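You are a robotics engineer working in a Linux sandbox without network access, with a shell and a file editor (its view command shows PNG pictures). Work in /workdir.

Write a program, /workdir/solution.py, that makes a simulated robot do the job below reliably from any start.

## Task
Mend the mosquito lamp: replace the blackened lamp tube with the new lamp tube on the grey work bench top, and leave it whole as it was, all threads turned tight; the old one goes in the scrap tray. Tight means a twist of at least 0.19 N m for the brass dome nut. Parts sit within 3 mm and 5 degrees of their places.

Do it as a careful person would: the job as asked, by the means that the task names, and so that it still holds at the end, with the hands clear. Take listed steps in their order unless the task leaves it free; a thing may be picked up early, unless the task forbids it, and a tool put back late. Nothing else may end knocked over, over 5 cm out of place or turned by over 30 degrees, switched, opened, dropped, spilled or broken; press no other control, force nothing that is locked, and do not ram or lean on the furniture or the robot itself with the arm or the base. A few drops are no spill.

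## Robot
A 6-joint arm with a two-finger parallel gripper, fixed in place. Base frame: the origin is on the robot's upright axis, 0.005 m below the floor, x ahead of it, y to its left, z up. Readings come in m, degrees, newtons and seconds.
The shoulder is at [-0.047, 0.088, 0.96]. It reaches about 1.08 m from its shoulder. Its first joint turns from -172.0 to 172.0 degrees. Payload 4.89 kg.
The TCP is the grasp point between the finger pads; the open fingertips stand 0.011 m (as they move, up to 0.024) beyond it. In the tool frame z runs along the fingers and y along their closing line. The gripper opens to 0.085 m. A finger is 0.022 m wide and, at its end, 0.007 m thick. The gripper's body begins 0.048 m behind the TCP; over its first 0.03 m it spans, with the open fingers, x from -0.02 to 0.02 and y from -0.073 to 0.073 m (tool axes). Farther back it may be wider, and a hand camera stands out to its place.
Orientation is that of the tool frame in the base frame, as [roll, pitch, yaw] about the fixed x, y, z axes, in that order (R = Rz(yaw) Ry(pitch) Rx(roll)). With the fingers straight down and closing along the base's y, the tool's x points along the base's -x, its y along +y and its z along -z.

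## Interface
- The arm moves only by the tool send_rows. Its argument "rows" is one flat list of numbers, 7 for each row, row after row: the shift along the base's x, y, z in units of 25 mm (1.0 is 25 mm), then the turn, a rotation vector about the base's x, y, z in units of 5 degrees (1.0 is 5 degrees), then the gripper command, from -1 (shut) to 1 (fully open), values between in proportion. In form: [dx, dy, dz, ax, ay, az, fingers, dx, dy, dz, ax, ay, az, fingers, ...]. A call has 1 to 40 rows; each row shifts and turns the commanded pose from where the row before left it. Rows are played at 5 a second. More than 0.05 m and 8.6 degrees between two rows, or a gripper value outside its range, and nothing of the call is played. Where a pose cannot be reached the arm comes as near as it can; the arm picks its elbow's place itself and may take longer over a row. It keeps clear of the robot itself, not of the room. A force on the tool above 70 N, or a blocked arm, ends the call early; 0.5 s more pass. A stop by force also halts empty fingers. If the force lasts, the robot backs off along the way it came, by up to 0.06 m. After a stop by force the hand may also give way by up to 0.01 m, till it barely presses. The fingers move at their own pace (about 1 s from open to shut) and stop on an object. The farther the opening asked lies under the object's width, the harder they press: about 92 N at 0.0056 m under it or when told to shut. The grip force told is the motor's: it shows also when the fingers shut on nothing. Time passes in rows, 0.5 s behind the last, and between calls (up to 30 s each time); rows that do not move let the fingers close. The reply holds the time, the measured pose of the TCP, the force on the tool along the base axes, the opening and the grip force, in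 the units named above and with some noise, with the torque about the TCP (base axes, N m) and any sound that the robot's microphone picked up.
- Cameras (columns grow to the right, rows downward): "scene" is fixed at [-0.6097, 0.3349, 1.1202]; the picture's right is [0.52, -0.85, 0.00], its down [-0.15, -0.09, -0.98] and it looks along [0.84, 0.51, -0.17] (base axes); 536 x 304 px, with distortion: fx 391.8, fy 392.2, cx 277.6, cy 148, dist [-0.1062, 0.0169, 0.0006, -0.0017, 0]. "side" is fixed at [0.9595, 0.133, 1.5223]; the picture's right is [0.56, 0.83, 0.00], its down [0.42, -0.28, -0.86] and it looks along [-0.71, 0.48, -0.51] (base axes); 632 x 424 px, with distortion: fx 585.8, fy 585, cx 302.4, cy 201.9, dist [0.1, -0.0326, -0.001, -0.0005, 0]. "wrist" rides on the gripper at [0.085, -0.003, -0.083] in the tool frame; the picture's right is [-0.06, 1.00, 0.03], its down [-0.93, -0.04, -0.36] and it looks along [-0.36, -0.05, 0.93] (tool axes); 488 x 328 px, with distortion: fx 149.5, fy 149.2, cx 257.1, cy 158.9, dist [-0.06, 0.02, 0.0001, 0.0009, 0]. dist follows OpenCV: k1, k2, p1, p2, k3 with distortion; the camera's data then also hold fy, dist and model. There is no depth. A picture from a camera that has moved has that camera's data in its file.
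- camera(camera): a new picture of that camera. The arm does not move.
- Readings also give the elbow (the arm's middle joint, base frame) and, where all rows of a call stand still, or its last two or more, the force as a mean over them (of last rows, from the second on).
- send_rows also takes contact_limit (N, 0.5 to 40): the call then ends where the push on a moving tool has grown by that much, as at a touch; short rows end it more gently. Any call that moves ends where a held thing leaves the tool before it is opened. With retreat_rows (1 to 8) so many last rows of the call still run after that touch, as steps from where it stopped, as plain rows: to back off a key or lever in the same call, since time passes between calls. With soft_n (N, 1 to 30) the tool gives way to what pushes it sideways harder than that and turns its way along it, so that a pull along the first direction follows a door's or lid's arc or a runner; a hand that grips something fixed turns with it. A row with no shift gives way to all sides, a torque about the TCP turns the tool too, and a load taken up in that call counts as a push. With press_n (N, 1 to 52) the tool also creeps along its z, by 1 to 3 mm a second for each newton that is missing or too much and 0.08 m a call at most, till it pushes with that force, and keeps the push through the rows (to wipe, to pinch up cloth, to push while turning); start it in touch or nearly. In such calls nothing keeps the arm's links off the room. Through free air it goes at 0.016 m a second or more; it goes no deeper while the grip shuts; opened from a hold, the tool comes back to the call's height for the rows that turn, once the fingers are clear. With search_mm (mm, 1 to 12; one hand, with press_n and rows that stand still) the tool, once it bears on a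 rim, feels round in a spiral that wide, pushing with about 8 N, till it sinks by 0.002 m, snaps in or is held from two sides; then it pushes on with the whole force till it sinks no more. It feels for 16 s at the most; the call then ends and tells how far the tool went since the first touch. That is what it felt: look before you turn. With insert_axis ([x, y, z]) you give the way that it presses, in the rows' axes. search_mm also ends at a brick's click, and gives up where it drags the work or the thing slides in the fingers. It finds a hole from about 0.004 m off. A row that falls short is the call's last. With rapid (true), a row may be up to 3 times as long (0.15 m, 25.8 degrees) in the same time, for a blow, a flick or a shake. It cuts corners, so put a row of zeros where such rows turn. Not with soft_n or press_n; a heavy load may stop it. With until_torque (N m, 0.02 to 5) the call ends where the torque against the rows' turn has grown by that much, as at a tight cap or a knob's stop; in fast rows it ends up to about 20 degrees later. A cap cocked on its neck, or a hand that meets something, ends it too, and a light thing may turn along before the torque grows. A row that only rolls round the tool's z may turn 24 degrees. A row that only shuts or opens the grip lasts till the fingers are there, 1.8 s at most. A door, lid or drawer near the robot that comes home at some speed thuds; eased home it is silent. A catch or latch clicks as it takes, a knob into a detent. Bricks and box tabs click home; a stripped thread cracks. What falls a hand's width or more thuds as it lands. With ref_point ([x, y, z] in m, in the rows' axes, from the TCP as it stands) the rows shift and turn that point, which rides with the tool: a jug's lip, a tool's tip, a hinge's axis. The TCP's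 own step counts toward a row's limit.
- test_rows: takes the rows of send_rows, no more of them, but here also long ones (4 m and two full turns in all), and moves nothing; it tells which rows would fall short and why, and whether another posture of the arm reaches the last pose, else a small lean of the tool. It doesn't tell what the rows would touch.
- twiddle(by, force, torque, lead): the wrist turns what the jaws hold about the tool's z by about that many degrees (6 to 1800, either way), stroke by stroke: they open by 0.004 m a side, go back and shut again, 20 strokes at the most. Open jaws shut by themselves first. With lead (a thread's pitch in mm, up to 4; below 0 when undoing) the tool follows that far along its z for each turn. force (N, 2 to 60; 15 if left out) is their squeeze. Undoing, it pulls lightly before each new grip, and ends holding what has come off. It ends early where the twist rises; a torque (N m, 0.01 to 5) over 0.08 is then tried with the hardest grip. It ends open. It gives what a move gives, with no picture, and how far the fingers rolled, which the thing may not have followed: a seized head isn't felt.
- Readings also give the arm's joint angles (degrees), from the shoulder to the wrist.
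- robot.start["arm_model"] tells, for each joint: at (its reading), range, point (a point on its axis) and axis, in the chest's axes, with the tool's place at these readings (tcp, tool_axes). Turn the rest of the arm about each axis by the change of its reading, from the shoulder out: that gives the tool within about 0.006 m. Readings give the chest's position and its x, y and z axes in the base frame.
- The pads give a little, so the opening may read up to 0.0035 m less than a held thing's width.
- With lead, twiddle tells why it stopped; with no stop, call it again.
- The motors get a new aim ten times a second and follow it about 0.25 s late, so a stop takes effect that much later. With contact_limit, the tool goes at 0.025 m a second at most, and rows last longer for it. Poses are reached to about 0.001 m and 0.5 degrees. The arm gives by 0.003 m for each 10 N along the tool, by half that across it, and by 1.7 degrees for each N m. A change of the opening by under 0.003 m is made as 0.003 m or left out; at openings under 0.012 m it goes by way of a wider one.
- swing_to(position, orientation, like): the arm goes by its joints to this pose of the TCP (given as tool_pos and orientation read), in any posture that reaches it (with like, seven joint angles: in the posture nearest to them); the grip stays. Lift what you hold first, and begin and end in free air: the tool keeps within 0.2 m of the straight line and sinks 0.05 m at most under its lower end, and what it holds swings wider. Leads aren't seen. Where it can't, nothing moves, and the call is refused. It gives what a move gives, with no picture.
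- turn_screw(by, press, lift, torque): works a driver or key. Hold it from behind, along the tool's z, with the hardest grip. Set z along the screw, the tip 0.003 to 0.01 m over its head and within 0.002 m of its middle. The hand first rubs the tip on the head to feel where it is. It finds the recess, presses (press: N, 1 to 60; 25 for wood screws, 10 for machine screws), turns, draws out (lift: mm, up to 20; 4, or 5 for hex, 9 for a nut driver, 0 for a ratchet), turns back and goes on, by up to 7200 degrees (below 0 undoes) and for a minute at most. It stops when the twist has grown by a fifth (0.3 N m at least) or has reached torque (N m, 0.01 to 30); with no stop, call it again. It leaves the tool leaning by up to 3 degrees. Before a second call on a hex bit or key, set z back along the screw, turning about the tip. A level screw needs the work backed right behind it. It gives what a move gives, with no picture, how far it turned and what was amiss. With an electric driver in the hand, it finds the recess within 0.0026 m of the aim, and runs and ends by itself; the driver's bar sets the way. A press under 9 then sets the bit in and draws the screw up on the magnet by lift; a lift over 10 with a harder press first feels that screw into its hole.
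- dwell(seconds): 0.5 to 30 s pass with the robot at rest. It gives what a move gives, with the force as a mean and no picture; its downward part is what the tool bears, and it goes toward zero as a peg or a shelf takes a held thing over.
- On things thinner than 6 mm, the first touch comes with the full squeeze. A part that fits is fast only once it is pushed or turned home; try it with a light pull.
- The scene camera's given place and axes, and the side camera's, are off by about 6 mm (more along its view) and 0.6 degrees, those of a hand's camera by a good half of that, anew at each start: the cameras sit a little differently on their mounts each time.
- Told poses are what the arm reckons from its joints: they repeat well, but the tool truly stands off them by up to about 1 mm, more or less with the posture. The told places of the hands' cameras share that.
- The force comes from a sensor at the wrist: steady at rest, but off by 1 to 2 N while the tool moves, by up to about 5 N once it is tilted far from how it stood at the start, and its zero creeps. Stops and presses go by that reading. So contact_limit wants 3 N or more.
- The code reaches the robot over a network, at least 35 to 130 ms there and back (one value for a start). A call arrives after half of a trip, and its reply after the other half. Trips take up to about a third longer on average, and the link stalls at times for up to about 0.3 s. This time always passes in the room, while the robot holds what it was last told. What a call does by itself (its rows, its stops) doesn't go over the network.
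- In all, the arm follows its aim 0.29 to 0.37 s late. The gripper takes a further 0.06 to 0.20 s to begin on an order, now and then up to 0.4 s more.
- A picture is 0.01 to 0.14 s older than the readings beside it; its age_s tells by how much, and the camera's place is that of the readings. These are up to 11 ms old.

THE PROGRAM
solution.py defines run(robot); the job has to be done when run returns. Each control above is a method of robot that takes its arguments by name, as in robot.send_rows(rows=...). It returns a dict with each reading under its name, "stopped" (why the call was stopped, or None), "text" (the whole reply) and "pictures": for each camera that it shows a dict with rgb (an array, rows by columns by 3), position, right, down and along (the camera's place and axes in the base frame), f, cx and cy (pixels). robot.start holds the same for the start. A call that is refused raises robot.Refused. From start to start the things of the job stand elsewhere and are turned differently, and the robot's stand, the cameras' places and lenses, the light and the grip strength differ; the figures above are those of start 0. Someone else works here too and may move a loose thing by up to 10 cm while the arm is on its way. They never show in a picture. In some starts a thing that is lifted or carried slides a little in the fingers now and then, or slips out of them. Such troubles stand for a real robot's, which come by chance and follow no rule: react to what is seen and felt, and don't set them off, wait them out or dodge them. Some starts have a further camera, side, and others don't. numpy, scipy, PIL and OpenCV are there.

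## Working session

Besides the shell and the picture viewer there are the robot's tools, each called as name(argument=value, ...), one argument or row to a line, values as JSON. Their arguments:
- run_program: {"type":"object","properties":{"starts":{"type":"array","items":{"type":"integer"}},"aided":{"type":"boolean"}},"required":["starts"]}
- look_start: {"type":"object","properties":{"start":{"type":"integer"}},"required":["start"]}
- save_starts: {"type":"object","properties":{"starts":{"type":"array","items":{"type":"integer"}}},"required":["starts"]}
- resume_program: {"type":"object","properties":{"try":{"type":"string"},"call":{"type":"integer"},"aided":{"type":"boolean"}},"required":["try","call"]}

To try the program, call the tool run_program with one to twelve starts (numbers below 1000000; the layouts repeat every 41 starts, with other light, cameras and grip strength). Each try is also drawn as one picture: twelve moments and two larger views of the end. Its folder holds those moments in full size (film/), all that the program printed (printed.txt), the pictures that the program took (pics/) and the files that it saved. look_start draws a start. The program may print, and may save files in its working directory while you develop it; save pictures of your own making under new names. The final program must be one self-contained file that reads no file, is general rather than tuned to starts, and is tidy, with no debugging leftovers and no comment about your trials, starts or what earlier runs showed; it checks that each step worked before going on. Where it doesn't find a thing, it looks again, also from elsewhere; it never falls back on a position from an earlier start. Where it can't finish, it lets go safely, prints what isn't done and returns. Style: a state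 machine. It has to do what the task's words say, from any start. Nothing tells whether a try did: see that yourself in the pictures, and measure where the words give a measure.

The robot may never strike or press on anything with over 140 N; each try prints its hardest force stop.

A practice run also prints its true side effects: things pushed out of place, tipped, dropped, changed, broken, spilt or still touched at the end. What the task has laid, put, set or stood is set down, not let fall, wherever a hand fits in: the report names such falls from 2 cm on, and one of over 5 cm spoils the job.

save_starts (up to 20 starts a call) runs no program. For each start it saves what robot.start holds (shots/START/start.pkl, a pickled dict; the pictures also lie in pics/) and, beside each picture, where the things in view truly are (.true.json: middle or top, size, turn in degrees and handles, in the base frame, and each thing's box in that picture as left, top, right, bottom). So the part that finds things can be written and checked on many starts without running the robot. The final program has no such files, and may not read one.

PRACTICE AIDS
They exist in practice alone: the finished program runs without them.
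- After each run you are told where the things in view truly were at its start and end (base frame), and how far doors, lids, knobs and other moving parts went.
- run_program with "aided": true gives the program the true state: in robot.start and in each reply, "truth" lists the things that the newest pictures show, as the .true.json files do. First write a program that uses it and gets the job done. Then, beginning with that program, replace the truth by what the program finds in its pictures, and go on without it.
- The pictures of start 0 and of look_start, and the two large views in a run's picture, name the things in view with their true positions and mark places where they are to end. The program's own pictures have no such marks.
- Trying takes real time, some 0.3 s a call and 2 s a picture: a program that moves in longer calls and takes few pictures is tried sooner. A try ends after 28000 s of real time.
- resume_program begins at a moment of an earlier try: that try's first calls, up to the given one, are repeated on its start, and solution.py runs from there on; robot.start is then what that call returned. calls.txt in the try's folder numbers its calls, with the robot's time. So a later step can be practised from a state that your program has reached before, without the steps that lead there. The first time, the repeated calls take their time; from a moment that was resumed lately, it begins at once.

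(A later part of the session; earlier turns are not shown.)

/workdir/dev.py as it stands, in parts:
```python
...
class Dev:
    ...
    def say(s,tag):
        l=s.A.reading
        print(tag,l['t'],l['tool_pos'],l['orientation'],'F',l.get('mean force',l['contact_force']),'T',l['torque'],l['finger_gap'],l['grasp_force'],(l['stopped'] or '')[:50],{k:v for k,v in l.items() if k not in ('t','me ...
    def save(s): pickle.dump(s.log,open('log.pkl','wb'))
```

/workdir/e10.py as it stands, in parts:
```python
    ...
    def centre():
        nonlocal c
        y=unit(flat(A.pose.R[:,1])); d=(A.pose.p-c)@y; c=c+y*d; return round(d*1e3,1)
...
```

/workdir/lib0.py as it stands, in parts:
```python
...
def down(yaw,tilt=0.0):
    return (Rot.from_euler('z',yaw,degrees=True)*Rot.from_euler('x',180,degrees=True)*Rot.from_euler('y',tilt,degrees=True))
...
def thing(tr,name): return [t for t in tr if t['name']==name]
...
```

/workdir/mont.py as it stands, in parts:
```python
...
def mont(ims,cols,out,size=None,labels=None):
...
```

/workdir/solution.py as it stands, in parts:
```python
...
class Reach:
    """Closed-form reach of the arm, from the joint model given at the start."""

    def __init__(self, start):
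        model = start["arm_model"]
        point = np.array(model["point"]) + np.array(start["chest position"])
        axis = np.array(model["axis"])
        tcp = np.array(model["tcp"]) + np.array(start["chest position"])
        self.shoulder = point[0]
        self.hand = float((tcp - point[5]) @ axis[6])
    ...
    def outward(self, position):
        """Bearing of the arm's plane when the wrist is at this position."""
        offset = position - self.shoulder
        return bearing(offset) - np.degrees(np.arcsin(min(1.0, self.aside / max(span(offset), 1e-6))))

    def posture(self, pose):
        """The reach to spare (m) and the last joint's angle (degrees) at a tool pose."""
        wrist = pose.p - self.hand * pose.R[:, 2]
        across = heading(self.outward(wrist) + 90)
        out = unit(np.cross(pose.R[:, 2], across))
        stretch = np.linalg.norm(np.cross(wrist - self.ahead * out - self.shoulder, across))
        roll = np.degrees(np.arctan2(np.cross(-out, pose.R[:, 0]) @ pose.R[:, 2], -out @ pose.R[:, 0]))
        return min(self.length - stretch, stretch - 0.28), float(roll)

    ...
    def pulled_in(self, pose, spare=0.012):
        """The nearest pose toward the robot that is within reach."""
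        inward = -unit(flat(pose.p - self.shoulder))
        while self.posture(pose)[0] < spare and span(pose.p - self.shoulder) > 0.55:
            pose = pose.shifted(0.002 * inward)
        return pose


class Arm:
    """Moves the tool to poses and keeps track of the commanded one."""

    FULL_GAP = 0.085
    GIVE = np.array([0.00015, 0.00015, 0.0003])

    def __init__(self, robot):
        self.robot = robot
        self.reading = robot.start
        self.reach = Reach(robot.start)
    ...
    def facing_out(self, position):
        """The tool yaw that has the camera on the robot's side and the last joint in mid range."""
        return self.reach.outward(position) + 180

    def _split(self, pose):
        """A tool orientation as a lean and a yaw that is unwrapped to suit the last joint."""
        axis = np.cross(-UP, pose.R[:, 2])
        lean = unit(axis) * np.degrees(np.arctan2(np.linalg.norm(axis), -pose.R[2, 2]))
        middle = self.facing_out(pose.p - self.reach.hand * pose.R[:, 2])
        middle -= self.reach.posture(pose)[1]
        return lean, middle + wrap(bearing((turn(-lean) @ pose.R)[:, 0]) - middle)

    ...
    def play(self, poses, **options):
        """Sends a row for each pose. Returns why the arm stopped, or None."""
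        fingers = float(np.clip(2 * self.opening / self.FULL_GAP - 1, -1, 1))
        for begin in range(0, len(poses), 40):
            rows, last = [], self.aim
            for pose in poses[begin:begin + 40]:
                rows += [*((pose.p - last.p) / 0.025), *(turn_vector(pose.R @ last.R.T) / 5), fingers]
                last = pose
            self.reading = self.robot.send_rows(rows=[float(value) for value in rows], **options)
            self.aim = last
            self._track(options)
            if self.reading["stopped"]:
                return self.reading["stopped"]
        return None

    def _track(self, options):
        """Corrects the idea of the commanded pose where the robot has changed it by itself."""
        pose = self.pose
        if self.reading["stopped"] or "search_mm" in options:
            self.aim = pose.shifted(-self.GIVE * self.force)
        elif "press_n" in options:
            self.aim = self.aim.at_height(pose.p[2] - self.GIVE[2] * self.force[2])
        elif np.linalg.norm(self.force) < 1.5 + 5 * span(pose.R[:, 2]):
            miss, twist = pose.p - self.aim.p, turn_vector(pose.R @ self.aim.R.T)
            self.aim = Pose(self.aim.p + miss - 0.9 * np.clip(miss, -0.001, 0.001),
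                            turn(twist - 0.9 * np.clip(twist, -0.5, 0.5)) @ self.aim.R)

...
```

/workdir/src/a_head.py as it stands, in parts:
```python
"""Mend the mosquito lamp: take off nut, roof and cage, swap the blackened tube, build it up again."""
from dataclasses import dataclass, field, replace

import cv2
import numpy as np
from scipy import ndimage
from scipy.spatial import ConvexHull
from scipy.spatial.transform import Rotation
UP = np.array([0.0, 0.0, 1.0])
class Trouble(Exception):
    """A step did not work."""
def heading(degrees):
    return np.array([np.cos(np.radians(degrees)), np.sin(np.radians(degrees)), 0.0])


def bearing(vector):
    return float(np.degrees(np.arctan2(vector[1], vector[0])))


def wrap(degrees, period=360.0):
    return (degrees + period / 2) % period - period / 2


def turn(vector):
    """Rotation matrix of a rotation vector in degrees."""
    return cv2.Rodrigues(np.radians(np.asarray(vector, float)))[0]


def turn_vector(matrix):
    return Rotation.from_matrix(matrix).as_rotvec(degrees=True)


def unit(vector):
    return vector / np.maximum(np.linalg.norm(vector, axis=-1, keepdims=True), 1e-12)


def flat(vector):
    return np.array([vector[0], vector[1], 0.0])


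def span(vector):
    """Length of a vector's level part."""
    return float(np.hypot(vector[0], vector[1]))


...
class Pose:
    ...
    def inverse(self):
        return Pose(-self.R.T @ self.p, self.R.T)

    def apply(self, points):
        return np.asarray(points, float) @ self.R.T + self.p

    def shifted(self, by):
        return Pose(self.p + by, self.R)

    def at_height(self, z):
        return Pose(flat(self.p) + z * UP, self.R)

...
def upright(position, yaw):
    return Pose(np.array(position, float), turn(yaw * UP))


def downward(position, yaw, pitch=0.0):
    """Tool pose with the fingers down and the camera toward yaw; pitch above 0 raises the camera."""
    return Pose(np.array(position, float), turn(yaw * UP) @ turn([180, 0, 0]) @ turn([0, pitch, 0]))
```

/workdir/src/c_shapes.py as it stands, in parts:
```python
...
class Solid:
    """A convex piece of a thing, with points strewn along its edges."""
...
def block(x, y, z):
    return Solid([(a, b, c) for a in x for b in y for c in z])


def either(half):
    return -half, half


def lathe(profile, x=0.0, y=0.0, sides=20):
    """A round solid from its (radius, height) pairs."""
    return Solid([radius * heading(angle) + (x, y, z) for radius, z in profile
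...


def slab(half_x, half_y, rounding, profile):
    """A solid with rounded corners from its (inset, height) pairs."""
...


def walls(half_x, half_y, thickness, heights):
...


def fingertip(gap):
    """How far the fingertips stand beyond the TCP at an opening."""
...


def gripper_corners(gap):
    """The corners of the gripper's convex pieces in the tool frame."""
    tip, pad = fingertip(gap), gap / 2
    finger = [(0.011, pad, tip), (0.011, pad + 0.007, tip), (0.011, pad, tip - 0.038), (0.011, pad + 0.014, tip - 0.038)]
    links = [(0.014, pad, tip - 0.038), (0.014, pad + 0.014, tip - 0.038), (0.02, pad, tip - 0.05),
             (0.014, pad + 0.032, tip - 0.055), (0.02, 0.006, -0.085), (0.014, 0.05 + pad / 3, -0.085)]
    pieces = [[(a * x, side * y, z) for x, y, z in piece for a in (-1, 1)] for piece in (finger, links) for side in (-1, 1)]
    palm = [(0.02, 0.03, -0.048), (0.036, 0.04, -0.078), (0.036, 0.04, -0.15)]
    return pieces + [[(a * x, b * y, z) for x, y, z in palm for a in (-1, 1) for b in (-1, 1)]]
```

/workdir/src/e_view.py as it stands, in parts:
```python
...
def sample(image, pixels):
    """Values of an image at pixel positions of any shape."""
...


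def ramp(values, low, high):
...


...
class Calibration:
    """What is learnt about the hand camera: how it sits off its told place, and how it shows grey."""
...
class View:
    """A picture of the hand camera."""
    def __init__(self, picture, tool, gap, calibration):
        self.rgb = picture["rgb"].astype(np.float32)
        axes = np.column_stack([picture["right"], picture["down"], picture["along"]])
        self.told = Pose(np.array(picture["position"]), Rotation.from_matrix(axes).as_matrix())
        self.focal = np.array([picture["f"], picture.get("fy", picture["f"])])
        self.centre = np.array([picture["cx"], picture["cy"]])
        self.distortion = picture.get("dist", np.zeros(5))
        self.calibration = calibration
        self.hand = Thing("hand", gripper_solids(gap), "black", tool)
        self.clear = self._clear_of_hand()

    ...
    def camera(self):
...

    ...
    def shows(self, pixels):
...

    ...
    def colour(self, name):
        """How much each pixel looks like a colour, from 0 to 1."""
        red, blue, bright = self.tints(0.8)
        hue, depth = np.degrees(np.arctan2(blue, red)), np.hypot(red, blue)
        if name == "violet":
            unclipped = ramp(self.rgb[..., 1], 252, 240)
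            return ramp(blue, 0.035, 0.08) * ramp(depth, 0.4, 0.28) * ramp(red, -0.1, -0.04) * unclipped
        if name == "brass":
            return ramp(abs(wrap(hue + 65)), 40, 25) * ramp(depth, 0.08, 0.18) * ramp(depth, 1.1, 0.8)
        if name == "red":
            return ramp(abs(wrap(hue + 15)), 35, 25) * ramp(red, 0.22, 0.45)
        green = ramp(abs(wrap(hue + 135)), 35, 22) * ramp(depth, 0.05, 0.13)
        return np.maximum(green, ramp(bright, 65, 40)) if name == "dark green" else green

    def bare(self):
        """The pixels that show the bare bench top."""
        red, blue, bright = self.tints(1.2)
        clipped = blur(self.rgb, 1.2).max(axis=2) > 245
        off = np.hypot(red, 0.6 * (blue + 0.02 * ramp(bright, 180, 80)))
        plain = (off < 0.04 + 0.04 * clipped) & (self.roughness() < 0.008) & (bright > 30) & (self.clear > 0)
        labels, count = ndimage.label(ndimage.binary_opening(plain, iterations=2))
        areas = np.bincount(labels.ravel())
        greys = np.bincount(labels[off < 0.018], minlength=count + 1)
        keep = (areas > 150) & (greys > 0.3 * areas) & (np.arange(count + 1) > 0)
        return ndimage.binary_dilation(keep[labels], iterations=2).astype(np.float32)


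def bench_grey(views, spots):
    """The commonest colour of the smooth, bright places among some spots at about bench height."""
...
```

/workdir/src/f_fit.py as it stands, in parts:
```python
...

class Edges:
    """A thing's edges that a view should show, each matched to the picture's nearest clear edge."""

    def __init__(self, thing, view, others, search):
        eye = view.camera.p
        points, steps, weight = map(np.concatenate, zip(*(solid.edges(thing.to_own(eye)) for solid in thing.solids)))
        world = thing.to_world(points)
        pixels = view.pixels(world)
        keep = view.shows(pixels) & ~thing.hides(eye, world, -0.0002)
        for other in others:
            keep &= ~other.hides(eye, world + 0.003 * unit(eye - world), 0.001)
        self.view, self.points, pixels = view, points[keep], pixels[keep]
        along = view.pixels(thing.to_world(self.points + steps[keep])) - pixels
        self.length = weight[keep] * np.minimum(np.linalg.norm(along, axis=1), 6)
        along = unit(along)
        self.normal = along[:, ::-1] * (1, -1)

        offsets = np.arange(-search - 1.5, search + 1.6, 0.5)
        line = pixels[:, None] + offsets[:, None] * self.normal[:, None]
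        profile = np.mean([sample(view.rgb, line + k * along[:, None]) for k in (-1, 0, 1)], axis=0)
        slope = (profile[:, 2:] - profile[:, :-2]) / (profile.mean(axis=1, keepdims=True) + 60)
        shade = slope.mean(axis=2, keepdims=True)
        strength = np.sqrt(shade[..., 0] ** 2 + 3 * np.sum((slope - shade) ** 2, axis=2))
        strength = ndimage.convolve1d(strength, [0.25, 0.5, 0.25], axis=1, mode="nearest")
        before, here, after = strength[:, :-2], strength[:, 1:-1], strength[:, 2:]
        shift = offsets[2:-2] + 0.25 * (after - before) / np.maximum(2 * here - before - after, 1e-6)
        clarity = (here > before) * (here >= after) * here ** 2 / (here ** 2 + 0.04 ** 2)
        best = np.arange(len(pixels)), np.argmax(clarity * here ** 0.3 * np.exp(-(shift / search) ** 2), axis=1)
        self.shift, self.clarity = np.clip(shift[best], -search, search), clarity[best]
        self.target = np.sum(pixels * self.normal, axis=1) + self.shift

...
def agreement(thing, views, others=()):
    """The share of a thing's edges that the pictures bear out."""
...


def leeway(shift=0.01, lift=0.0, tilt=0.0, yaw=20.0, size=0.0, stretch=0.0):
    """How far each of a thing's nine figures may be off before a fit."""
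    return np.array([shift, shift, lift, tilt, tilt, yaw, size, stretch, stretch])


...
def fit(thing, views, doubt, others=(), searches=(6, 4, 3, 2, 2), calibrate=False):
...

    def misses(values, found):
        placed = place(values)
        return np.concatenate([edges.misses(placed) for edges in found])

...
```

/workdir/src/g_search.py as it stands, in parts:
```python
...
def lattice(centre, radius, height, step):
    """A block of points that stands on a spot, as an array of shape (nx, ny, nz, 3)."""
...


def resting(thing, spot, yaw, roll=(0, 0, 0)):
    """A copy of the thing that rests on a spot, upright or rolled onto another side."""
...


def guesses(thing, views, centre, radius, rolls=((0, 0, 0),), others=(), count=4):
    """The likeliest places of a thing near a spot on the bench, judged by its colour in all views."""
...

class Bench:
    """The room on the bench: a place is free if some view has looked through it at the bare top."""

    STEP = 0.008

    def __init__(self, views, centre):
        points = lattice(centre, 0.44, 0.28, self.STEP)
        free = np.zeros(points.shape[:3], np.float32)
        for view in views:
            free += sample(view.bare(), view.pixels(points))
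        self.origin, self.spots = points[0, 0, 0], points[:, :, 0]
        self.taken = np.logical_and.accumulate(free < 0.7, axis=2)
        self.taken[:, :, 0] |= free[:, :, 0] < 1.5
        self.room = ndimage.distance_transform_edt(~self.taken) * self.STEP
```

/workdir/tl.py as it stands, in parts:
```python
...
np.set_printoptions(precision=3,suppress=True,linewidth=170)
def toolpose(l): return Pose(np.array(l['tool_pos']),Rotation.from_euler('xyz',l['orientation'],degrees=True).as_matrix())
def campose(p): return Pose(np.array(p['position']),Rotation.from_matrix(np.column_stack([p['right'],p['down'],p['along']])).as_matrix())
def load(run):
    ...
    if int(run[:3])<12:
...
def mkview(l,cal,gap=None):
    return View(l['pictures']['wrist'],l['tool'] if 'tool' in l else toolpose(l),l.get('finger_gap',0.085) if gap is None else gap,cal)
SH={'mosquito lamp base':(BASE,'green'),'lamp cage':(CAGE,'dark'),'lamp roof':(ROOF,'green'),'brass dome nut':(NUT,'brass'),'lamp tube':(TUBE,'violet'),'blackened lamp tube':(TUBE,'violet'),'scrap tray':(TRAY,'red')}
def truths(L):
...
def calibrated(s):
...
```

```bash
cd /workdir && cat > src/b_arm.py <<'EOF'


# ---------------------------------------------------------------- the arm

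class Reach:
    """Closed-form reach of the arm, from the joint model given at the start."""

    SPARE = 0.01

    def __init__(self, start):
        model = start["arm_model"]
        point = np.array(model["point"]) + np.array(start["chest position"])
        axis = np.array(model["axis"])
        tcp = np.array(model["tcp"]) + np.array(start["chest position"])
        self.shoulder = point[0]
        self.hand = float((tcp - point[5]) @ axis[6])
        wrist = tcp - self.hand * axis[6]
        self.aside = float((wrist - point[0]) @ axis[1])
        self.ahead = abs(float((wrist - point[4]) @ axis[5]))
        links = np.diff(point[[1, 3, 4]], axis=0)
        self.length = float(np.linalg.norm(np.cross(links, axis[1]), axis=1).sum())
        self.roll_limit = min(abs(limit) for limit in model["range"][6])

    def outward(self, position):
        """Bearing of the arm's plane when the wrist is at this position."""
        offset = position - self.shoulder
        return bearing(offset) - np.degrees(np.arcsin(min(1.0, self.aside / max(span(offset), 1e-6))))

    def posture(self, pose):
        """The reach to spare (m) and the last joint's angle (degrees) at a tool pose."""
        wrist = pose.p - self.hand * pose.R[:, 2]
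        across = heading(self.outward(wrist) + 90)
        out = unit(np.cross(pose.R[:, 2], across))
        stretch = np.linalg.norm(np.cross(wrist - self.ahead * out - self.shoulder, across))
        roll = np.degrees(np.arctan2(np.cross(-out, pose.R[:, 0]) @ pose.R[:, 2], -out @ pose.R[:, 0]))
        return min(self.length - stretch, stretch - 0.28), float(roll)

    def allows(self, pose):
        slack, roll = self.posture(pose)
        return slack >= self.SPARE + 0.002 and abs(roll) <= self.roll_limit - 12

    def pulled_in(self, pose):
        """The nearest pose toward the robot that is within reach."""
        inward = -unit(flat(pose.p - self.shoulder))
        while self.posture(pose)[0] < 2 * self.SPARE and span(pose.p - self.shoulder) > 0.55:
            pose = pose.shifted(0.002 * inward)
        return pose

    def leaned(self, pose, pivot):
        """The pose, leaned toward the robot about a point of the tool as far as the reach needs it."""
        point = pose.apply(pivot)
        axis = np.cross(UP, unit(flat(self.shoulder - point)))
        leaning = (pose.turned(angle * axis, point) for angle in np.arange(0, 40, 0.5))
        return next((choice for choice in leaning if self.posture(choice)[0] >= self.SPARE), pose)


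class Arm:
    """Moves the tool to poses and keeps track of the commanded one."""

    FULL_GAP = 0.085
    GIVE = np.array([0.00015, 0.00015, 0.0003])

    def __init__(self, robot):
        self.robot = robot
        self.reading = robot.start
        self.reach = Reach(robot.start)
        self.aim = self.pose
        self.opening = self.gap
        self.pivot = np.zeros(3)

    @property
    def pose(self):
        angles = Rotation.from_euler("xyz", self.reading["orientation"], degrees=True)
        return Pose(np.array(self.reading["tool_pos"]), angles.as_matrix())

    @property
    def gap(self):
        return self.reading["finger_gap"]

    @property
    def squeeze(self):
        return self.reading["grasp_force"]

    @property
    def force(self):
        return np.array(self.reading.get("mean force", self.reading["contact_force"]))

    @property
    def twist(self):
        return self.reading["torque"][2]

    def facing_out(self, position):
        """The tool yaw that has the camera on the robot's side and the last joint in mid range."""
        return self.reach.outward(position) + 180

    def _split(self, pose):
        """A tool orientation as a lean and a yaw that is unwrapped to suit the last joint."""
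        axis = np.cross(-UP, pose.R[:, 2])
        lean = unit(axis) * np.degrees(np.arctan2(np.linalg.norm(axis), -pose.R[2, 2]))
        middle = self.facing_out(pose.p - self.reach.hand * pose.R[:, 2]) - self.reach.posture(pose)[1]
        return lean, middle + wrap(bearing((turn(-lean) @ pose.R)[:, 0]) - middle)

    def _between(self, first, last, step, swing):
        (lean0, yaw0), (lean1, yaw1) = self._split(first), self._split(last)
        angle = np.linalg.norm(lean1 - lean0) + abs(yaw1 - yaw0)
        count = int(np.ceil(max(1, np.linalg.norm(last.p - first.p) / step, angle / swing) - 1e-6))
        return [Pose(first.p + k * (last.p - first.p),
                     turn(lean0 + k * (lean1 - lean0)) @ downward(UP, yaw0 + k * (yaw1 - yaw0)).R)
                for k in np.arange(1, count + 1) / count]

    def _play(self, poses, **options):
        """Sends a row for each pose. Returns why the arm stopped, or None."""
        fingers = float(np.clip(2 * self.opening / self.FULL_GAP - 1, -1, 1))
        for begin in range(0, len(poses), 40):
            rows, last = [], self.aim
            for pose in poses[begin:begin + 40]:
                rows += [*((pose.p - last.p) / 0.025), *(turn_vector(pose.R @ last.R.T) / 5), fingers]
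                last = pose
            self.reading = self.robot.send_rows(rows=[float(value) for value in rows], **options)
            self.aim = last
            self._track()
            if self.reading["stopped"]:
                return self.reading["stopped"]
        return None

    def _track(self):
        """Corrects the idea of the commanded pose where the robot has changed it by itself."""
        pose = self.pose
        if self.reading["stopped"]:
            self.aim = pose.shifted(-self.GIVE * self.force)
        elif np.linalg.norm(self.force) < 1.5 + 5 * span(pose.R[:, 2]):
            miss, twist = pose.p - self.aim.p, turn_vector(pose.R @ self.aim.R.T)
            self.aim = Pose(self.aim.p + miss - 0.9 * np.clip(miss, -0.001, 0.001),
                            turn(twist - 0.9 * np.clip(twist, -0.5, 0.5)) @ self.aim.R)

    def move(self, *goals, step=0.03, swing=8.0, rest=0, **options):
        """Goes through the goals in straight lines. Returns why the arm stopped, or None."""
        poses = [self.aim]
        for first, last in zip((self.aim,) + goals, goals):
            for pose in self._between(first, last, step, swing):
                poses += self._between(poses[-1], self.reach.leaned(pose, self.pivot), 1.5 * step, 8.2)
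        return self._play(poses[1:] + poses[-1:] * rest, **options)

    def nudge(self, by, **options):
        return self.move(self.aim.shifted(by), **options)

    def settle(self, goal):
        """Goes to a nearby pose and trims away what the pivot misses it by."""
        self.move(goal, step=0.005, rest=1)
        for _ in range(3):
            miss = flat(goal.apply(self.pivot) - self.pose.apply(self.pivot))
            if span(miss) > 0.0004:
                self.nudge(0.8 * miss, rest=1)

    def roll(self, degrees, swing, **options):
        """Turns the tool about its own axis, anticlockwise as seen from above."""
        count = int(np.ceil(abs(degrees) / swing))
        return self._play([Pose(self.aim.p, self.aim.R @ turn(-degrees * (k + 1) / count * UP))
                           for k in range(count)], **options)

    def fingers(self, opening):
        self.opening = float(np.clip(opening, 0.0, self.FULL_GAP))
        self.wait()

    def wait(self):
        self._play([self.aim] * 2)
EOF
python - <<'EOF'
s=open('/workdir/src/a_head.py').read()
s=s.replace('''    def at_height(self, z):''','''    def turned(self, vector, about):
        rotation = turn(vector)
        return Pose(about + rotation @ (self.p - about), rotation @ self.R)

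    def at_height(self, z):''')
open('/workdir/src/a_head.py','w').write(s)
s=open('/workdir/src/c_shapes.py').read()
a=s.index('def gripper_corners')
s=s[:a]+'''@lru_cache
def gripper(gap):
    """The gripper's convex pieces in the tool frame."""
    tip, pad = fingertip(gap), gap / 2
    knuckle = tip - 0.038
    finger = [(0.011, pad, tip), (0.011, pad + 0.007, tip), (0.011, pad, knuckle), (0.011, pad + 0.016, knuckle)]
    links = [(0.014, pad, knuckle), (0.014, pad + 0.016, knuckle), (0.02, pad, tip - 0.05),
             (0.014, pad + 0.032, tip - 0.055), (0.02, 0.006, -0.085), (0.014, 0.05 + pad / 3, -0.085)]
    palm = [(0.02, 0.03, -0.048), (0.036, 0.04, -0.078), (0.036, 0.04, -0.15)]
    return ([Solid([(a * x, side * y, z) for x, y, z in piece for a in (-1, 1)], spacing=1.0)
             for piece in (finger, links) for side in (-1, 1)]
            + [Solid([(a * x, b * y, z) for x, y, z in palm for a in (-1, 1) for b in (-1, 1)], spacing=1.0)])
'''
open('/workdir/src/c_shapes.py','w').write(s)
s=open('/workdir/src/a_head.py').read()
s=s.replace("from dataclasses import dataclass, field, replace\n","from dataclasses import dataclass, field, replace\nfrom functools import lru_cache\n")
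open('/workdir/src/a_head.py','w').write(s)
s=open('/workdir/src/e_view.py').read()
s=s.replace('Thing("hand", gripper_solids(gap), "black", tool)','Thing("hand", gripper(round(gap, 3)), pose=tool)')
open('/workdir/src/e_view.py','w').write(s)
EOF
cat > src/d_things.py <<'EOF'


# The lamp's proportions (m); the size of the one at hand is found from the pictures.
BASE_TOP, SOCKET_TOP, SOCKET_X, ROD_TOP = 0.0195, 0.033, 0.0223, 0.1593
CAGE_HEIGHT, CAGE_HALF = 0.1095, (0.043, 0.0264)
ROOF_SEAT, ROOF_HALF, PLATE, BOSS_TOP, BOSS_WIDTH = 0.1232, (0.0565, 0.0285), (0.0058, 0.0098), 0.0233, 0.0312
NUT_SEAT, NUT_HEIGHT, NUT_WIDTH, THREAD, LEAD = 0.147, 0.0205, 0.0267, 0.006, 0.001
TUBE_LENGTH, TUBE_WIDTH, TUBE_THICKNESS, FOOT_HALF, FOOT_TOP = 0.096, 0.0247, 0.0117, (0.008, 0.0155), 0.024
TRAY_HALF, TRAY_RIM, TRAY_FLOOR = (0.065, 0.0445), 0.0285, 0.004

BASE = [slab(0.0705, 0.049, 0.005, [(0.002, 0.0), (0.0, 0.003), (0.0, BASE_TOP - 0.003), (0.002, BASE_TOP)]),
        block(either(0.038), either(0.022), (BASE_TOP, SOCKET_TOP)),
        lathe([(0.0025, SOCKET_TOP), (0.0025, ROD_TOP)], sides=10)]
CAGE = walls(*CAGE_HALF, 0.0035, (0.0, CAGE_HEIGHT))
ROOF = [block(either(ROOF_HALF[0]), either(ROOF_HALF[1]), PLATE),
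        lathe([(BOSS_WIDTH / 2, PLATE[1]), (BOSS_WIDTH / 2, BOSS_TOP)]),
        *(block((side * 0.0445, side * ROOF_HALF[0]), either(ROOF_HALF[1]), (0.0, PLATE[0])) for side in (-1, 1))]
NUT = [lathe([(NUT_WIDTH / 2, 0.0), (NUT_WIDTH / 2, 0.0145), (0.0105, 0.018), (0.004, NUT_HEIGHT)])]
GLASS = [(TUBE_THICKNESS / 2, FOOT_TOP), (TUBE_THICKNESS / 2, TUBE_LENGTH - 0.0052),
         (0.005, TUBE_LENGTH - 0.0025), (0.002, TUBE_LENGTH)]
TUBE = [block(either(FOOT_HALF[0]), either(FOOT_HALF[1]), (0.0, FOOT_TOP)),
        *(lathe(GLASS, y=side * (TUBE_WIDTH - TUBE_THICKNESS) / 2, sides=14) for side in (-1, 1))]
TRAY = [slab(*TRAY_HALF, 0.01, [(0.002, 0.0), (0.0, TRAY_RIM)])]
WRIST_AND_CAMERA = [lathe([(0.05, -0.15), (0.05, -0.3)], sides=8), block((0.03, 0.115), either(0.03), (-0.135, -0.07))]


@dataclass
class Grip:
    """A way to take a thing from above: the width between the pads, the fingertips' height, the tool's yaws."""
    width: float
    tips: float
    yaws: tuple


NUT_GRIP = Grip(NUT_WIDTH, 0.003, tuple(range(0, 360, 30)))
ROOF_GRIP = Grip(BOSS_WIDTH, PLATE[1] + 0.002, (90, 270))
CAGE_GRIP = Grip(2 * CAGE_HALF[1], CAGE_HEIGHT - 0.028, (0, 180))
TUBE_GRIP = Grip(TUBE_WIDTH, TUBE_LENGTH - 0.024, (0, 180))
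TUBE_PINCH = Grip(TUBE_THICKNESS, TUBE_LENGTH - 0.024, (90, 270))


@dataclass(eq=False)
class Thing:
    name: str
    solids: list
    colour: str = None
    pose: Pose = None
    size: np.ndarray = field(default_factory=lambda: np.ones(3))

    def to_world(self, points):
        return self.pose.apply(np.asarray(points) * self.size)

    def to_own(self, points):
        return self.pose.inverse().apply(points) / self.size

    def distance(self, points):
        own = self.to_own(points)
        return np.min([solid.distance(own) for solid in self.solids], axis=0)

    def hides(self, eye, points, margin):
        eye, points = self.to_own(eye), self.to_own(points)
        return np.any([solid.hides(eye, points, margin) for solid in self.solids], axis=0)

    def at(self, pose):
        return replace(self, pose=pose)

    @property
    def corners(self):
        return self.to_world(np.vstack([solid.corners for solid in self.solids]))

    @property
    def outline(self):
        return self.to_world(np.vstack([solid.points for solid in self.solids]))

    @property
    def middle(self):
        corners = np.vstack([solid.corners for solid in self.solids])
        return self.to_world((corners.min(axis=0) + corners.max(axis=0)) / 2)
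EOF
python - <<'EOF'
s=open('/workdir/src/f_fit.py').read()
a=s.index('def leeway')
s=s[:a]+'''def likeness(thing, views, others=()):
    """The share of a thing's face in the pictures that has its colour."""
    outline = thing.outline
    inner = np.vstack([thing.middle + share * (outline - thing.middle) for share in (0.4, 0.75)])
    values = []
    for view in views:
        pixels = view.pixels(inner)
        shown = view.shows(pixels) & ~hidden(inner, view, others)
        values += list(sample(view.colour(thing.colour), pixels)[shown])
    return float(np.sum(values) / (len(values) + 5))


def leeway(shift=0.01, lift=0.0, tilt=0.0, yaw=20.0, size=0.0, stretch=0.0):
    """How far each of a thing's nine figures may be off before a fit."""
    return np.array([shift, shift, lift, tilt, tilt, yaw, size, stretch, stretch])


def fit(thing, views, doubt, others=(), searches=(6, 4, 3, 2, 2), frame=None, calibrate=False):
    """A copy of the thing, moved along and about a frame's axes onto its edges in the pictures.

    With calibrate, the camera's mount is corrected at the same time."""
    calibration, frame = views[0].calibration, frame or upright(thing.middle, 0)
    doubt = np.concatenate([doubt, np.repeat([0.004, 0.5], 3) * calibrate])
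    state = np.concatenate([np.zeros(9), calibration.mount])
    free = np.flatnonzero(doubt)

    def place(values):
        calibration.mount = values[9:].copy()
        return replace(thing, pose=thing.pose.turned(frame.R @ values[3:6], frame.p).shifted(frame.R @ values[:3]),
                       size=thing.size * (1 + values[6] + np.array([values[7], values[8], 0.0])))
'''+s[s.index('''
    def misses(values'''):]
s=s.replace('''        keep = view.shows(pixels) & ~thing.hides(eye, world, -0.0002)
        for other in others:
            keep &= ~other.hides(eye, world + 0.003 * unit(eye - world), 0.001)
''','''        keep = view.shows(pixels) & ~thing.hides(eye, world, -0.0002) & ~hidden(world, view, others)
''').replace('''class Edges:''','''def hidden(points, view, things):
    """Which of the points a view can't show because of the things."""
    eye = view.camera.p
    points = points + 0.003 * unit(eye - points)
    return np.any([np.zeros(len(points), bool)] + [thing.hides(eye, points, 0.001) for thing in things], axis=0)


class Edges:''')
open('/workdir/src/f_fit.py','w').write(s)
s=open('/workdir/src/g_search.py').read()
s=s[:s.index('class Bench')]+'''def convex_cover(mask):
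    cover = np.zeros(mask.shape, np.uint8)
    cv2.fillConvexPoly(cover, cv2.convexHull(np.argwhere(mask)[:, ::-1].astype(np.int32)), 1)
    return cover > 0


def level_distance(spots, points):
    return cKDTree(points[:, :2]).query(spots[..., :2])[0]


class Bench:
    """The room on the bench: a place is free where a view has looked through it at the bare top."""

    STEP = 0.008

    def __init__(self, views, centre, known):
        points = lattice(centre, 0.52, 0.264, self.STEP)
        spots = points[:, :, 0]
        masks, votes, voters = [], np.zeros(spots.shape[:2]), np.zeros(spots.shape[:2])
        for view in views:
            pixels = view.pixels(spots)
            masks.append(view.bare())
            votes += sample(masks[-1], pixels)
            voters += view.shows(pixels) & ~hidden(spots.reshape(-1, 3), view, known).reshape(votes.shape)
        labels, _ = ndimage.label(ndimage.binary_opening((votes > 1.5) & (votes > 0.45 * voters), np.ones((3, 3))))
        bare = np.isin(labels, labels[level_distance(spots, centre[None]) < 0.14]) & (labels > 0)
        if not bare.any():
            raise Trouble("the bench top is not to be seen")

        free, near_bare = np.zeros(points.shape[:3], np.float32), ndimage.binary_dilation(bare).astype(np.float32)
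        for view, mask in zip(views, masks):
            eye = view.camera.p
            ends = eye + (points - eye) * (eye[2] - centre[2]) / np.maximum(eye[2] - points[..., 2:], 0.001)
            free += sample(mask, view.pixels(points)) * sample(np.pad(near_bare, 1), self._cells(ends, spots) + 1)
        taken = np.logical_and.accumulate(free < 0.7, axis=2)

        outward = unit(flat(centre))
        behind = sample(np.pad(near_bare, 1), self._cells(spots - 0.25 * outward, spots) + 1) > 0.5
        unknown = level_distance(spots, np.vstack([thing.outline for thing in known])) > 0.02
        unknown = ~ndimage.binary_fill_holes(~unknown)
        taken &= (convex_cover(bare | behind) & ~self._rim(bare, behind) & unknown)[..., None]
        self.clutter = points[taken & ~ndimage.binary_erosion(taken)]
        self.spots = spots[bare]
        self.margins = ndimage.distance_transform_edt(np.pad(bare, 1))[1:-1, 1:-1][bare] * self.STEP

    def _cells(self, points, spots):
        return (points - spots[0, 0])[..., 1::-1] / self.STEP

    @staticmethod
    def _rim(bare, behind):
        return ~ndimage.binary_erosion(convex_cover(bare | behind), iterations=3)
'''
open('/workdir/src/g_search.py','w').write(s)
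s=open('/workdir/src/a_head.py').read()
s=s.replace("import ConvexHull","import ConvexHull, cKDTree")
open('/workdir/src/a_head.py','w').write(s)
s=open('/workdir/tl.py').read()
s=s.replace("SH={","WHOLE_LAMP=[Solid(so.corners+h*UP) for S,h in ((BASE,0),(CAGE,BASE_TOP),(ROOF,ROOF_SEAT),(NUT,NUT_SEAT)) for so in S]\nSH={")
open('/workdir/tl.py','w').write(s)
EOF
cat >> tl.py <<'EOF'
def mapim(B,c,k=3):
    n=131; h=np.zeros((n,n)); ij=lambda P:tuple(np.clip(((P-c)[:,:2]/0.008).round().astype(int)+65,0,n-1).T)
    np.maximum.at(h,ij(B.clutter),B.clutter[:,2]-c[2]+0.008)
    im=cv2.applyColorMap((h*900).clip(0,255).astype(np.uint8),cv2.COLORMAP_JET)[...,::-1].copy(); im[h==0]=120; im[ij(B.spots)]=255
    return cv2.resize(im.transpose(1,0,2)[:,::-1],None,fx=k,fy=k,interpolation=0)
EOF
cat > t7.py <<'EOF'
from tl import *
ims2=[]
for s in range(12):
    V,cal,lamp,tube,tray=calibrated(s)
    cal.grey=bench_grey(V[4:10],lattice(lamp.pose.p,0.16,0,0.005).reshape(-1,3))
    t=time.time(); B=Bench(V[1:15],lamp.pose.p,[lamp,tube,tray])
    ims2.append(mapim(B,lamp.pose.p))
print(time.time()-t,len(B.clutter))
mont(ims2,4,'v/b.png',labels=list(range(12)))
EOF
python t7.py
```

```text
1.2762091159820557 16512
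```

View /workdir/v/b.png

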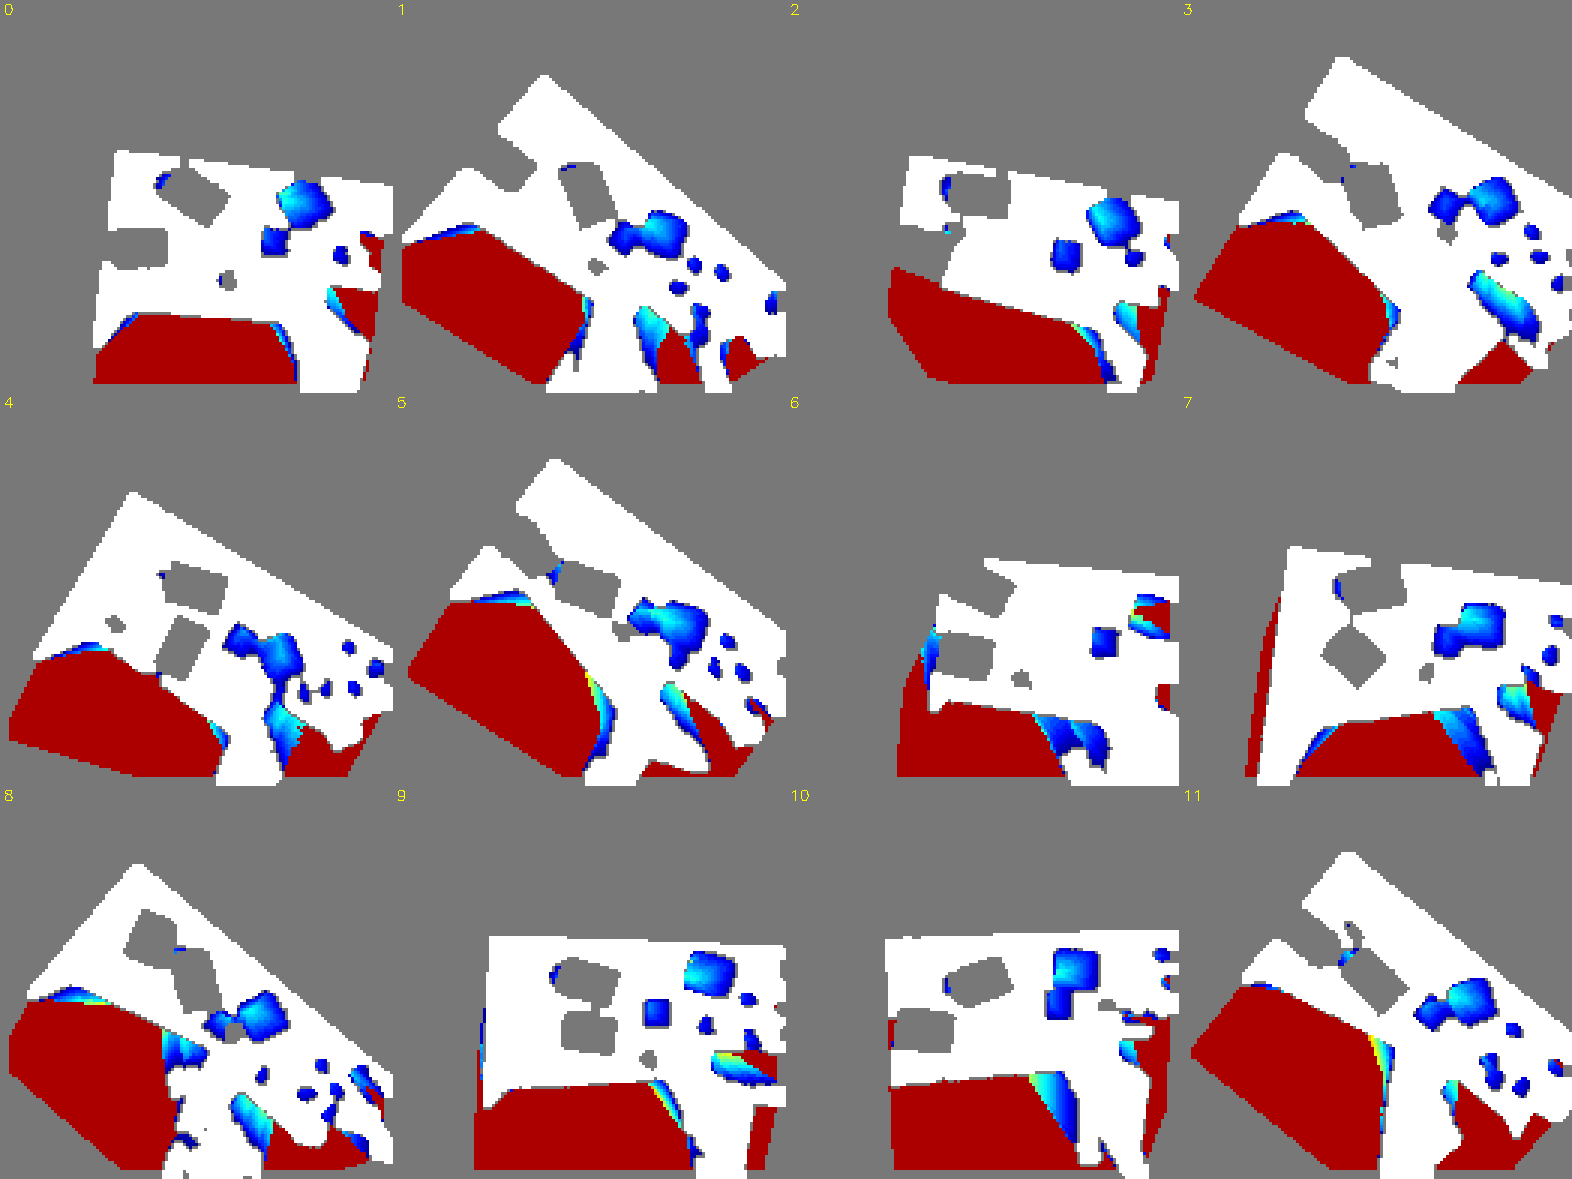

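```bash
cd /workdir && python - <<'EOF'
s=open('/workdir/src/f_fit.py').read()
s=s.replace('''    outline = thing.outline
    inner = np.vstack([thing.middle + share * (outline - thing.middle) for share in (0.4, 0.75)])
''','''    inner = thing.to_world(np.vstack([0.25 * solid.middle + 0.75 * solid.points for solid in thing.solids]))
''')
open('/workdir/src/f_fit.py','w').write(s)
EOF
cat > src/h_scene.py <<'EOF'


# ---------------------------------------------------------------- keeping track of the things

BENCH_HEIGHT = 0.74     # where the search for the bench top begins
HEADROOM = 0.195        # over the bench top, clear of the whole lamp
OVERVIEW = 0.32         # over the bench top, clear of the leaflet


class Scene:
    """Where the things are, and the looking that keeps this up to date."""

    def __init__(self, arm):
        self.arm = arm
        self.calibration = Calibration()
        self.base = Thing("lamp base", BASE, "green")
        self.cage = Thing("cage", CAGE, "dark green")
        self.roof = Thing("roof", ROOF, "green")
        self.nut = Thing("dome nut", NUT, "brass")
        self.new_tube = Thing("new tube", TUBE, "violet")
        self.old_tube = Thing("blackened tube", TUBE, "sooty violet")
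        self.sound_tube = Thing("sound tube", TUBE, "violet")
        self.tray = Thing("scrap tray", TRAY, "red")
        self.parts = [self.base, self.cage, self.roof, self.nut, self.new_tube, self.old_tube, self.sound_tube]
        self.seats = {self.base: 0 * UP, self.cage: BASE_TOP * UP, self.roof: ROOF_SEAT * UP, self.nut: NUT_SEAT * UP}
        self.mounted = set(self.seats)
        self.level = BENCH_HEIGHT
        self.bench = None

    @property
    def scale(self):
        return self.base.size[0]

    @property
    def lamp(self):
        """The base and all that is mounted on it, as one thing."""
        solids = [Solid(solid.corners + self.seats[part])
                  for part in self.parts if part in self.mounted for solid in part.solids]
        return replace(self.base, name="lamp", solids=solids)

    def seat(self, part):
        return Pose(self.base.to_world(self.seats[part]), self.base.pose.R)

    def place_lamp(self, pose, size=None):
        self.base.pose = pose
        for part in self.parts:
            part.size = part.size if size is None else size
        for part in self.mounted:
            part.pose = self.seat(part)

    def others(self, *but):
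        return [thing for thing in self.parts + [self.tray] if thing.pose is not None and thing not in but]

    def under(self, position):
        return flat(position) + self.level * UP

    def look(self):
        picture = self.arm.robot.camera(camera="wrist")["pictures"]["wrist"]
        return View(picture, self.arm.pose, self.arm.gap, self.calibration)

    def look_from(self, spot, height, turned=0.0, back=0.0):
        """A view with the empty hand over a spot, or some way back from it toward the camera's side."""
        arm = self.arm
        yaw = arm.facing_out(spot) + turned
        pose = arm.reach.pulled_in(downward(self.under(spot) + height * UP + back * heading(yaw), yaw))
        top = max(pose.p[2], arm.aim.p[2])
        arm.opening = arm.FULL_GAP
        if arm.move(arm.aim.at_height(top), pose.at_height(top), pose, rest=2):
            raise Trouble("the arm was stopped on its way to a look")
        return self.look()

    def close_views(self, spot, turns=(-50, 50), back=0.0):
        turns = sorted(turns, reverse=self.arm.reach.posture(self.arm.pose)[1] < 0)
        return [self.look_from(spot, HEADROOM + 0.012, turned, back) for turned in turns]

    def wide_views(self, spot, spread):
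        out = unit(flat(spot - self.arm.reach.shoulder))
        steps = ((-0.6, 0), (-0.5, 1), (0.6, 1), (0.7, 0), (0.6, -1), (-0.5, -1))
        return [self.look_from(spot + spread * (ahead * out + aside * np.cross(UP, out)), OVERVIEW)
                for ahead, aside in steps]

    def subject(self, thing):
        """A thing as it is looked for, and the things that may hide it; the base is sought with all that is on it."""
        return (self.lamp, self.others(*self.mounted)) if thing is self.base else (thing, self.others(thing))

    def recognise(self, thing, views, spot, radius):
        """The thing as the views show it within a radius of a spot, or None."""
        shape, others = self.subject(thing)
        starts = [guess for _, guess in guesses(shape, views, self.under(spot), radius, others=others, count=3)]
        if thing.pose is not None:
            starts.append(shape)
        if thing.solids is TUBE:
            starts = [start.at(start.pose.turned(yaw * UP, start.middle)) for start in starts for yaw in (0, 60, 120)]
        if thing in self.seats and thing is not self.base:
            starts.append(shape.at(self.seat(thing)))
        doubt = leeway(stretch=0.08 * (thing is self.tray), yaw=20.0 * (thing is not self.nut))
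        fits = [fit(start, views, doubt, others) for start in starts]
        scores = [credit(found, views, others) for found in fits]
        return fits[np.argmax(scores)] if max(scores, default=0) > CREDIBLE else None

    def adopt(self, thing, found):
        """Takes over a sighting. The things look the same when turned half round, so the nearer way round is kept."""
        pose = found.pose
        if thing.pose is not None and pose.R[:, 0] @ thing.pose.R[:, 0] < 0:
            pose = pose @ upright(0 * UP, 180)
        if thing is self.base:
            self.place_lamp(pose)
            return
        thing.pose, thing.size = pose, found.size
        self.mounted.discard(thing)
        if thing in self.seats and np.linalg.norm(pose.p - self.seat(thing).p) < 0.004:
            self.mounted.add(thing)

    def locate(self, thing):
        """Looks at a thing from close by; if it isn't where it was, searches ever more widely for it."""
        spot, spreads = thing.middle, [0.1, 0.22]
        for _ in range(5):
            found = self.recognise(thing, self.close_views(spot), spot, 0.13)
            if found and span(found.middle - spot) < 0.03:
                self.adopt(thing, found)
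                return
            while not found and spreads:
                spread = spreads.pop(0)
                found = self.recognise(thing, self.wide_views(spot, spread), spot, 1.8 * spread)
            if not found:
                break
            self.adopt(thing, found)
            spot = thing.middle
        raise Trouble(f"the {thing.name} is not to be found")

    def confirm(self, thing, view, within=0.003):
        """Checks in a view that a thing is where it is believed to be, and gives its pose as seen there."""
        shape, others = self.subject(thing)
        found = fit(shape, [view], leeway(shift=0.003, yaw=4.0 * (thing is not self.nut)), others, searches=(4, 3, 2, 2))
        if span(found.middle - shape.middle) > within or credit(found, [view], others) < 0.7 * CREDIBLE:
            raise Trouble(f"the {shape.name} is not where it was")
        return found.pose

    def clearance(self, pose, opening, *but):
        """The least distance from the hand at a pose to the things around it."""
        hand = Thing("hand", gripper(round(opening, 3)) + WRIST_AND_CAMERA, pose=pose)
        points = np.vstack([self.bench.clutter] + [thing.outline for thing in self.others(*but)])
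        points = points[np.linalg.norm(points - pose.apply(-0.1 * UP), axis=1) < 0.22]
        return hand.distance(points).min(initial=1.0) if hand.corners[:, 2].min() > self.level else -1.0

    def comfort(self, pose, opening, *but):
        """A mark for a hand pose: room around the hand counts most, then a wrist in mid range."""
        return min(self.clearance(pose, opening, *but), 0.03) - 0.00005 * abs(self.arm.reach.posture(pose)[1])

    def free_spots(self, thing):
        """Places on the bench to stand a thing on with a mark for each, the best first."""
        spots, shoulder = self.bench.spots, self.arm.reach.shoulder
        corners = thing.at(upright(0 * UP, 0)).corners
        margin = np.minimum(self.bench.margins, level_distance(spots, np.vstack([t.outline for t in self.others(thing)])))
        for other in self.others(thing):
            margin[other.distance(spots + 0.008 * UP) < 0] = 0
        margin -= np.hypot(*corners.T[:2]).max()
        marks = np.minimum(margin, 0.04) - 0.1 * level_distance(spots, self.base.pose.p[None])
        marks -= 0.3 * np.maximum(abs(level_distance(spots, shoulder[None]) - 0.69) - 0.15, 0)
        marks -= 0.3 * np.maximum(0.08 + corners[:, 2].max() - level_distance(spots, self.tray.pose.p[None]), 0)
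        marks[margin < 0.008] = -np.inf
        chosen = []
        while len(chosen) < 10 and np.isfinite(marks.max()):
            chosen.append((marks.max(), spots[np.argmax(marks)]))
            marks[level_distance(spots, chosen[-1][1][None]) < 0.03] = -np.inf
        return chosen
EOF
cat >> src/f_fit.py <<'EOF'


CREDIBLE = 0.42


def credit(thing, views, others=()):
    """How well the pictures bear a thing out by its edges and its colour, from 0 to 1."""
    return agreement(thing, views, others) * min(1.0, 0.5 + 2 * likeness(thing, views, others))
EOF
cat > src/i_hand.py <<'EOF'


# ---------------------------------------------------------------- handling

SQUEEZE = 0.004         # how far the opening is set under a held thing's width
LEEWAY = 0.016          # how far the opening is set over the width of a thing to be taken
PAD_MIDDLE = 0.009      # from the fingertips to the middle of the grip
FEELING = {"step": 0.001, "contact_limit": 3}
WARY = {"step": 0.005, "contact_limit": 6}

# Tries at a seat, as (along the pads in mm, across them in mm, yaw in degrees).
PROBES = [(0, 0, 0), (1, 0, 0), (-1, 0, 0), (0, 1, 0), (0, -1, 0), (0, 0, 3), (0, 0, -3), (2, 0, 0), (-2, 0, 0),
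          (1, 1, 0), (-1, 1, 0), (-1, -1, 0), (1, -1, 0), (3, 0, 0), (-3, 0, 0), (0, 2, 0), (0, -2, 0)]


def best(options, complaint):
    """The choice with the highest mark among (mark, choice) pairs."""
    if not options:
        raise Trouble(complaint)
    return max(options, key=lambda option: option[0])[1]


def grip_pose(thing, grip, yaw, pitch=0.0):
    pads = downward(thing.to_world((grip.tips + PAD_MIDDLE) * UP), thing.pose.yaw + yaw, pitch)
    return pads.shifted((PAD_MIDDLE - fingertip(grip.width)) * pads.R[:, 2])


class Hand:
    """Takes things, carries them and puts them down."""

    def __init__(self, arm, scene):
        self.arm, self.scene = arm, scene
        self.held = None
        self.hold = None

    def tool_for(self, pose):
        """The tool pose that puts the held thing at a pose."""
        return pose @ self.hold.inverse()

    def _holding(self, thing, pose):
        self.held, self.hold = thing, self.arm.pose.inverse() @ pose
        self.arm.pivot = self.hold.p
        thing.pose = pose

    def check_grip(self):
        if self.held:
            self.held.pose = self.arm.pose @ self.hold
            if self.arm.squeeze < 3:
                raise Trouble(f"the {self.held.name} slipped out")

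    def move(self, *goals, **options):
        """A move that is to meet nothing."""
        stopped = self.arm.move(*goals, **options)
        self.check_grip()
        if stopped:
            raise Trouble(f"the arm was {stopped}")

    def touch(self, depth):
        """Feels downward. Returns whether something was met."""
        stopped = self.arm.nudge(-depth * UP, **FEELING)
        self.check_grip()
        return bool(stopped)

    def raised(self, pose, height=HEADROOM):
        """The pose, raised till the fingers and what they hold are at least so high over the bench."""
        low = pose.apply(fingertip(self.arm.opening) * UP)[2]
        if self.held:
            low = min(low, self.held.at(pose @ self.hold).corners[:, 2].min())
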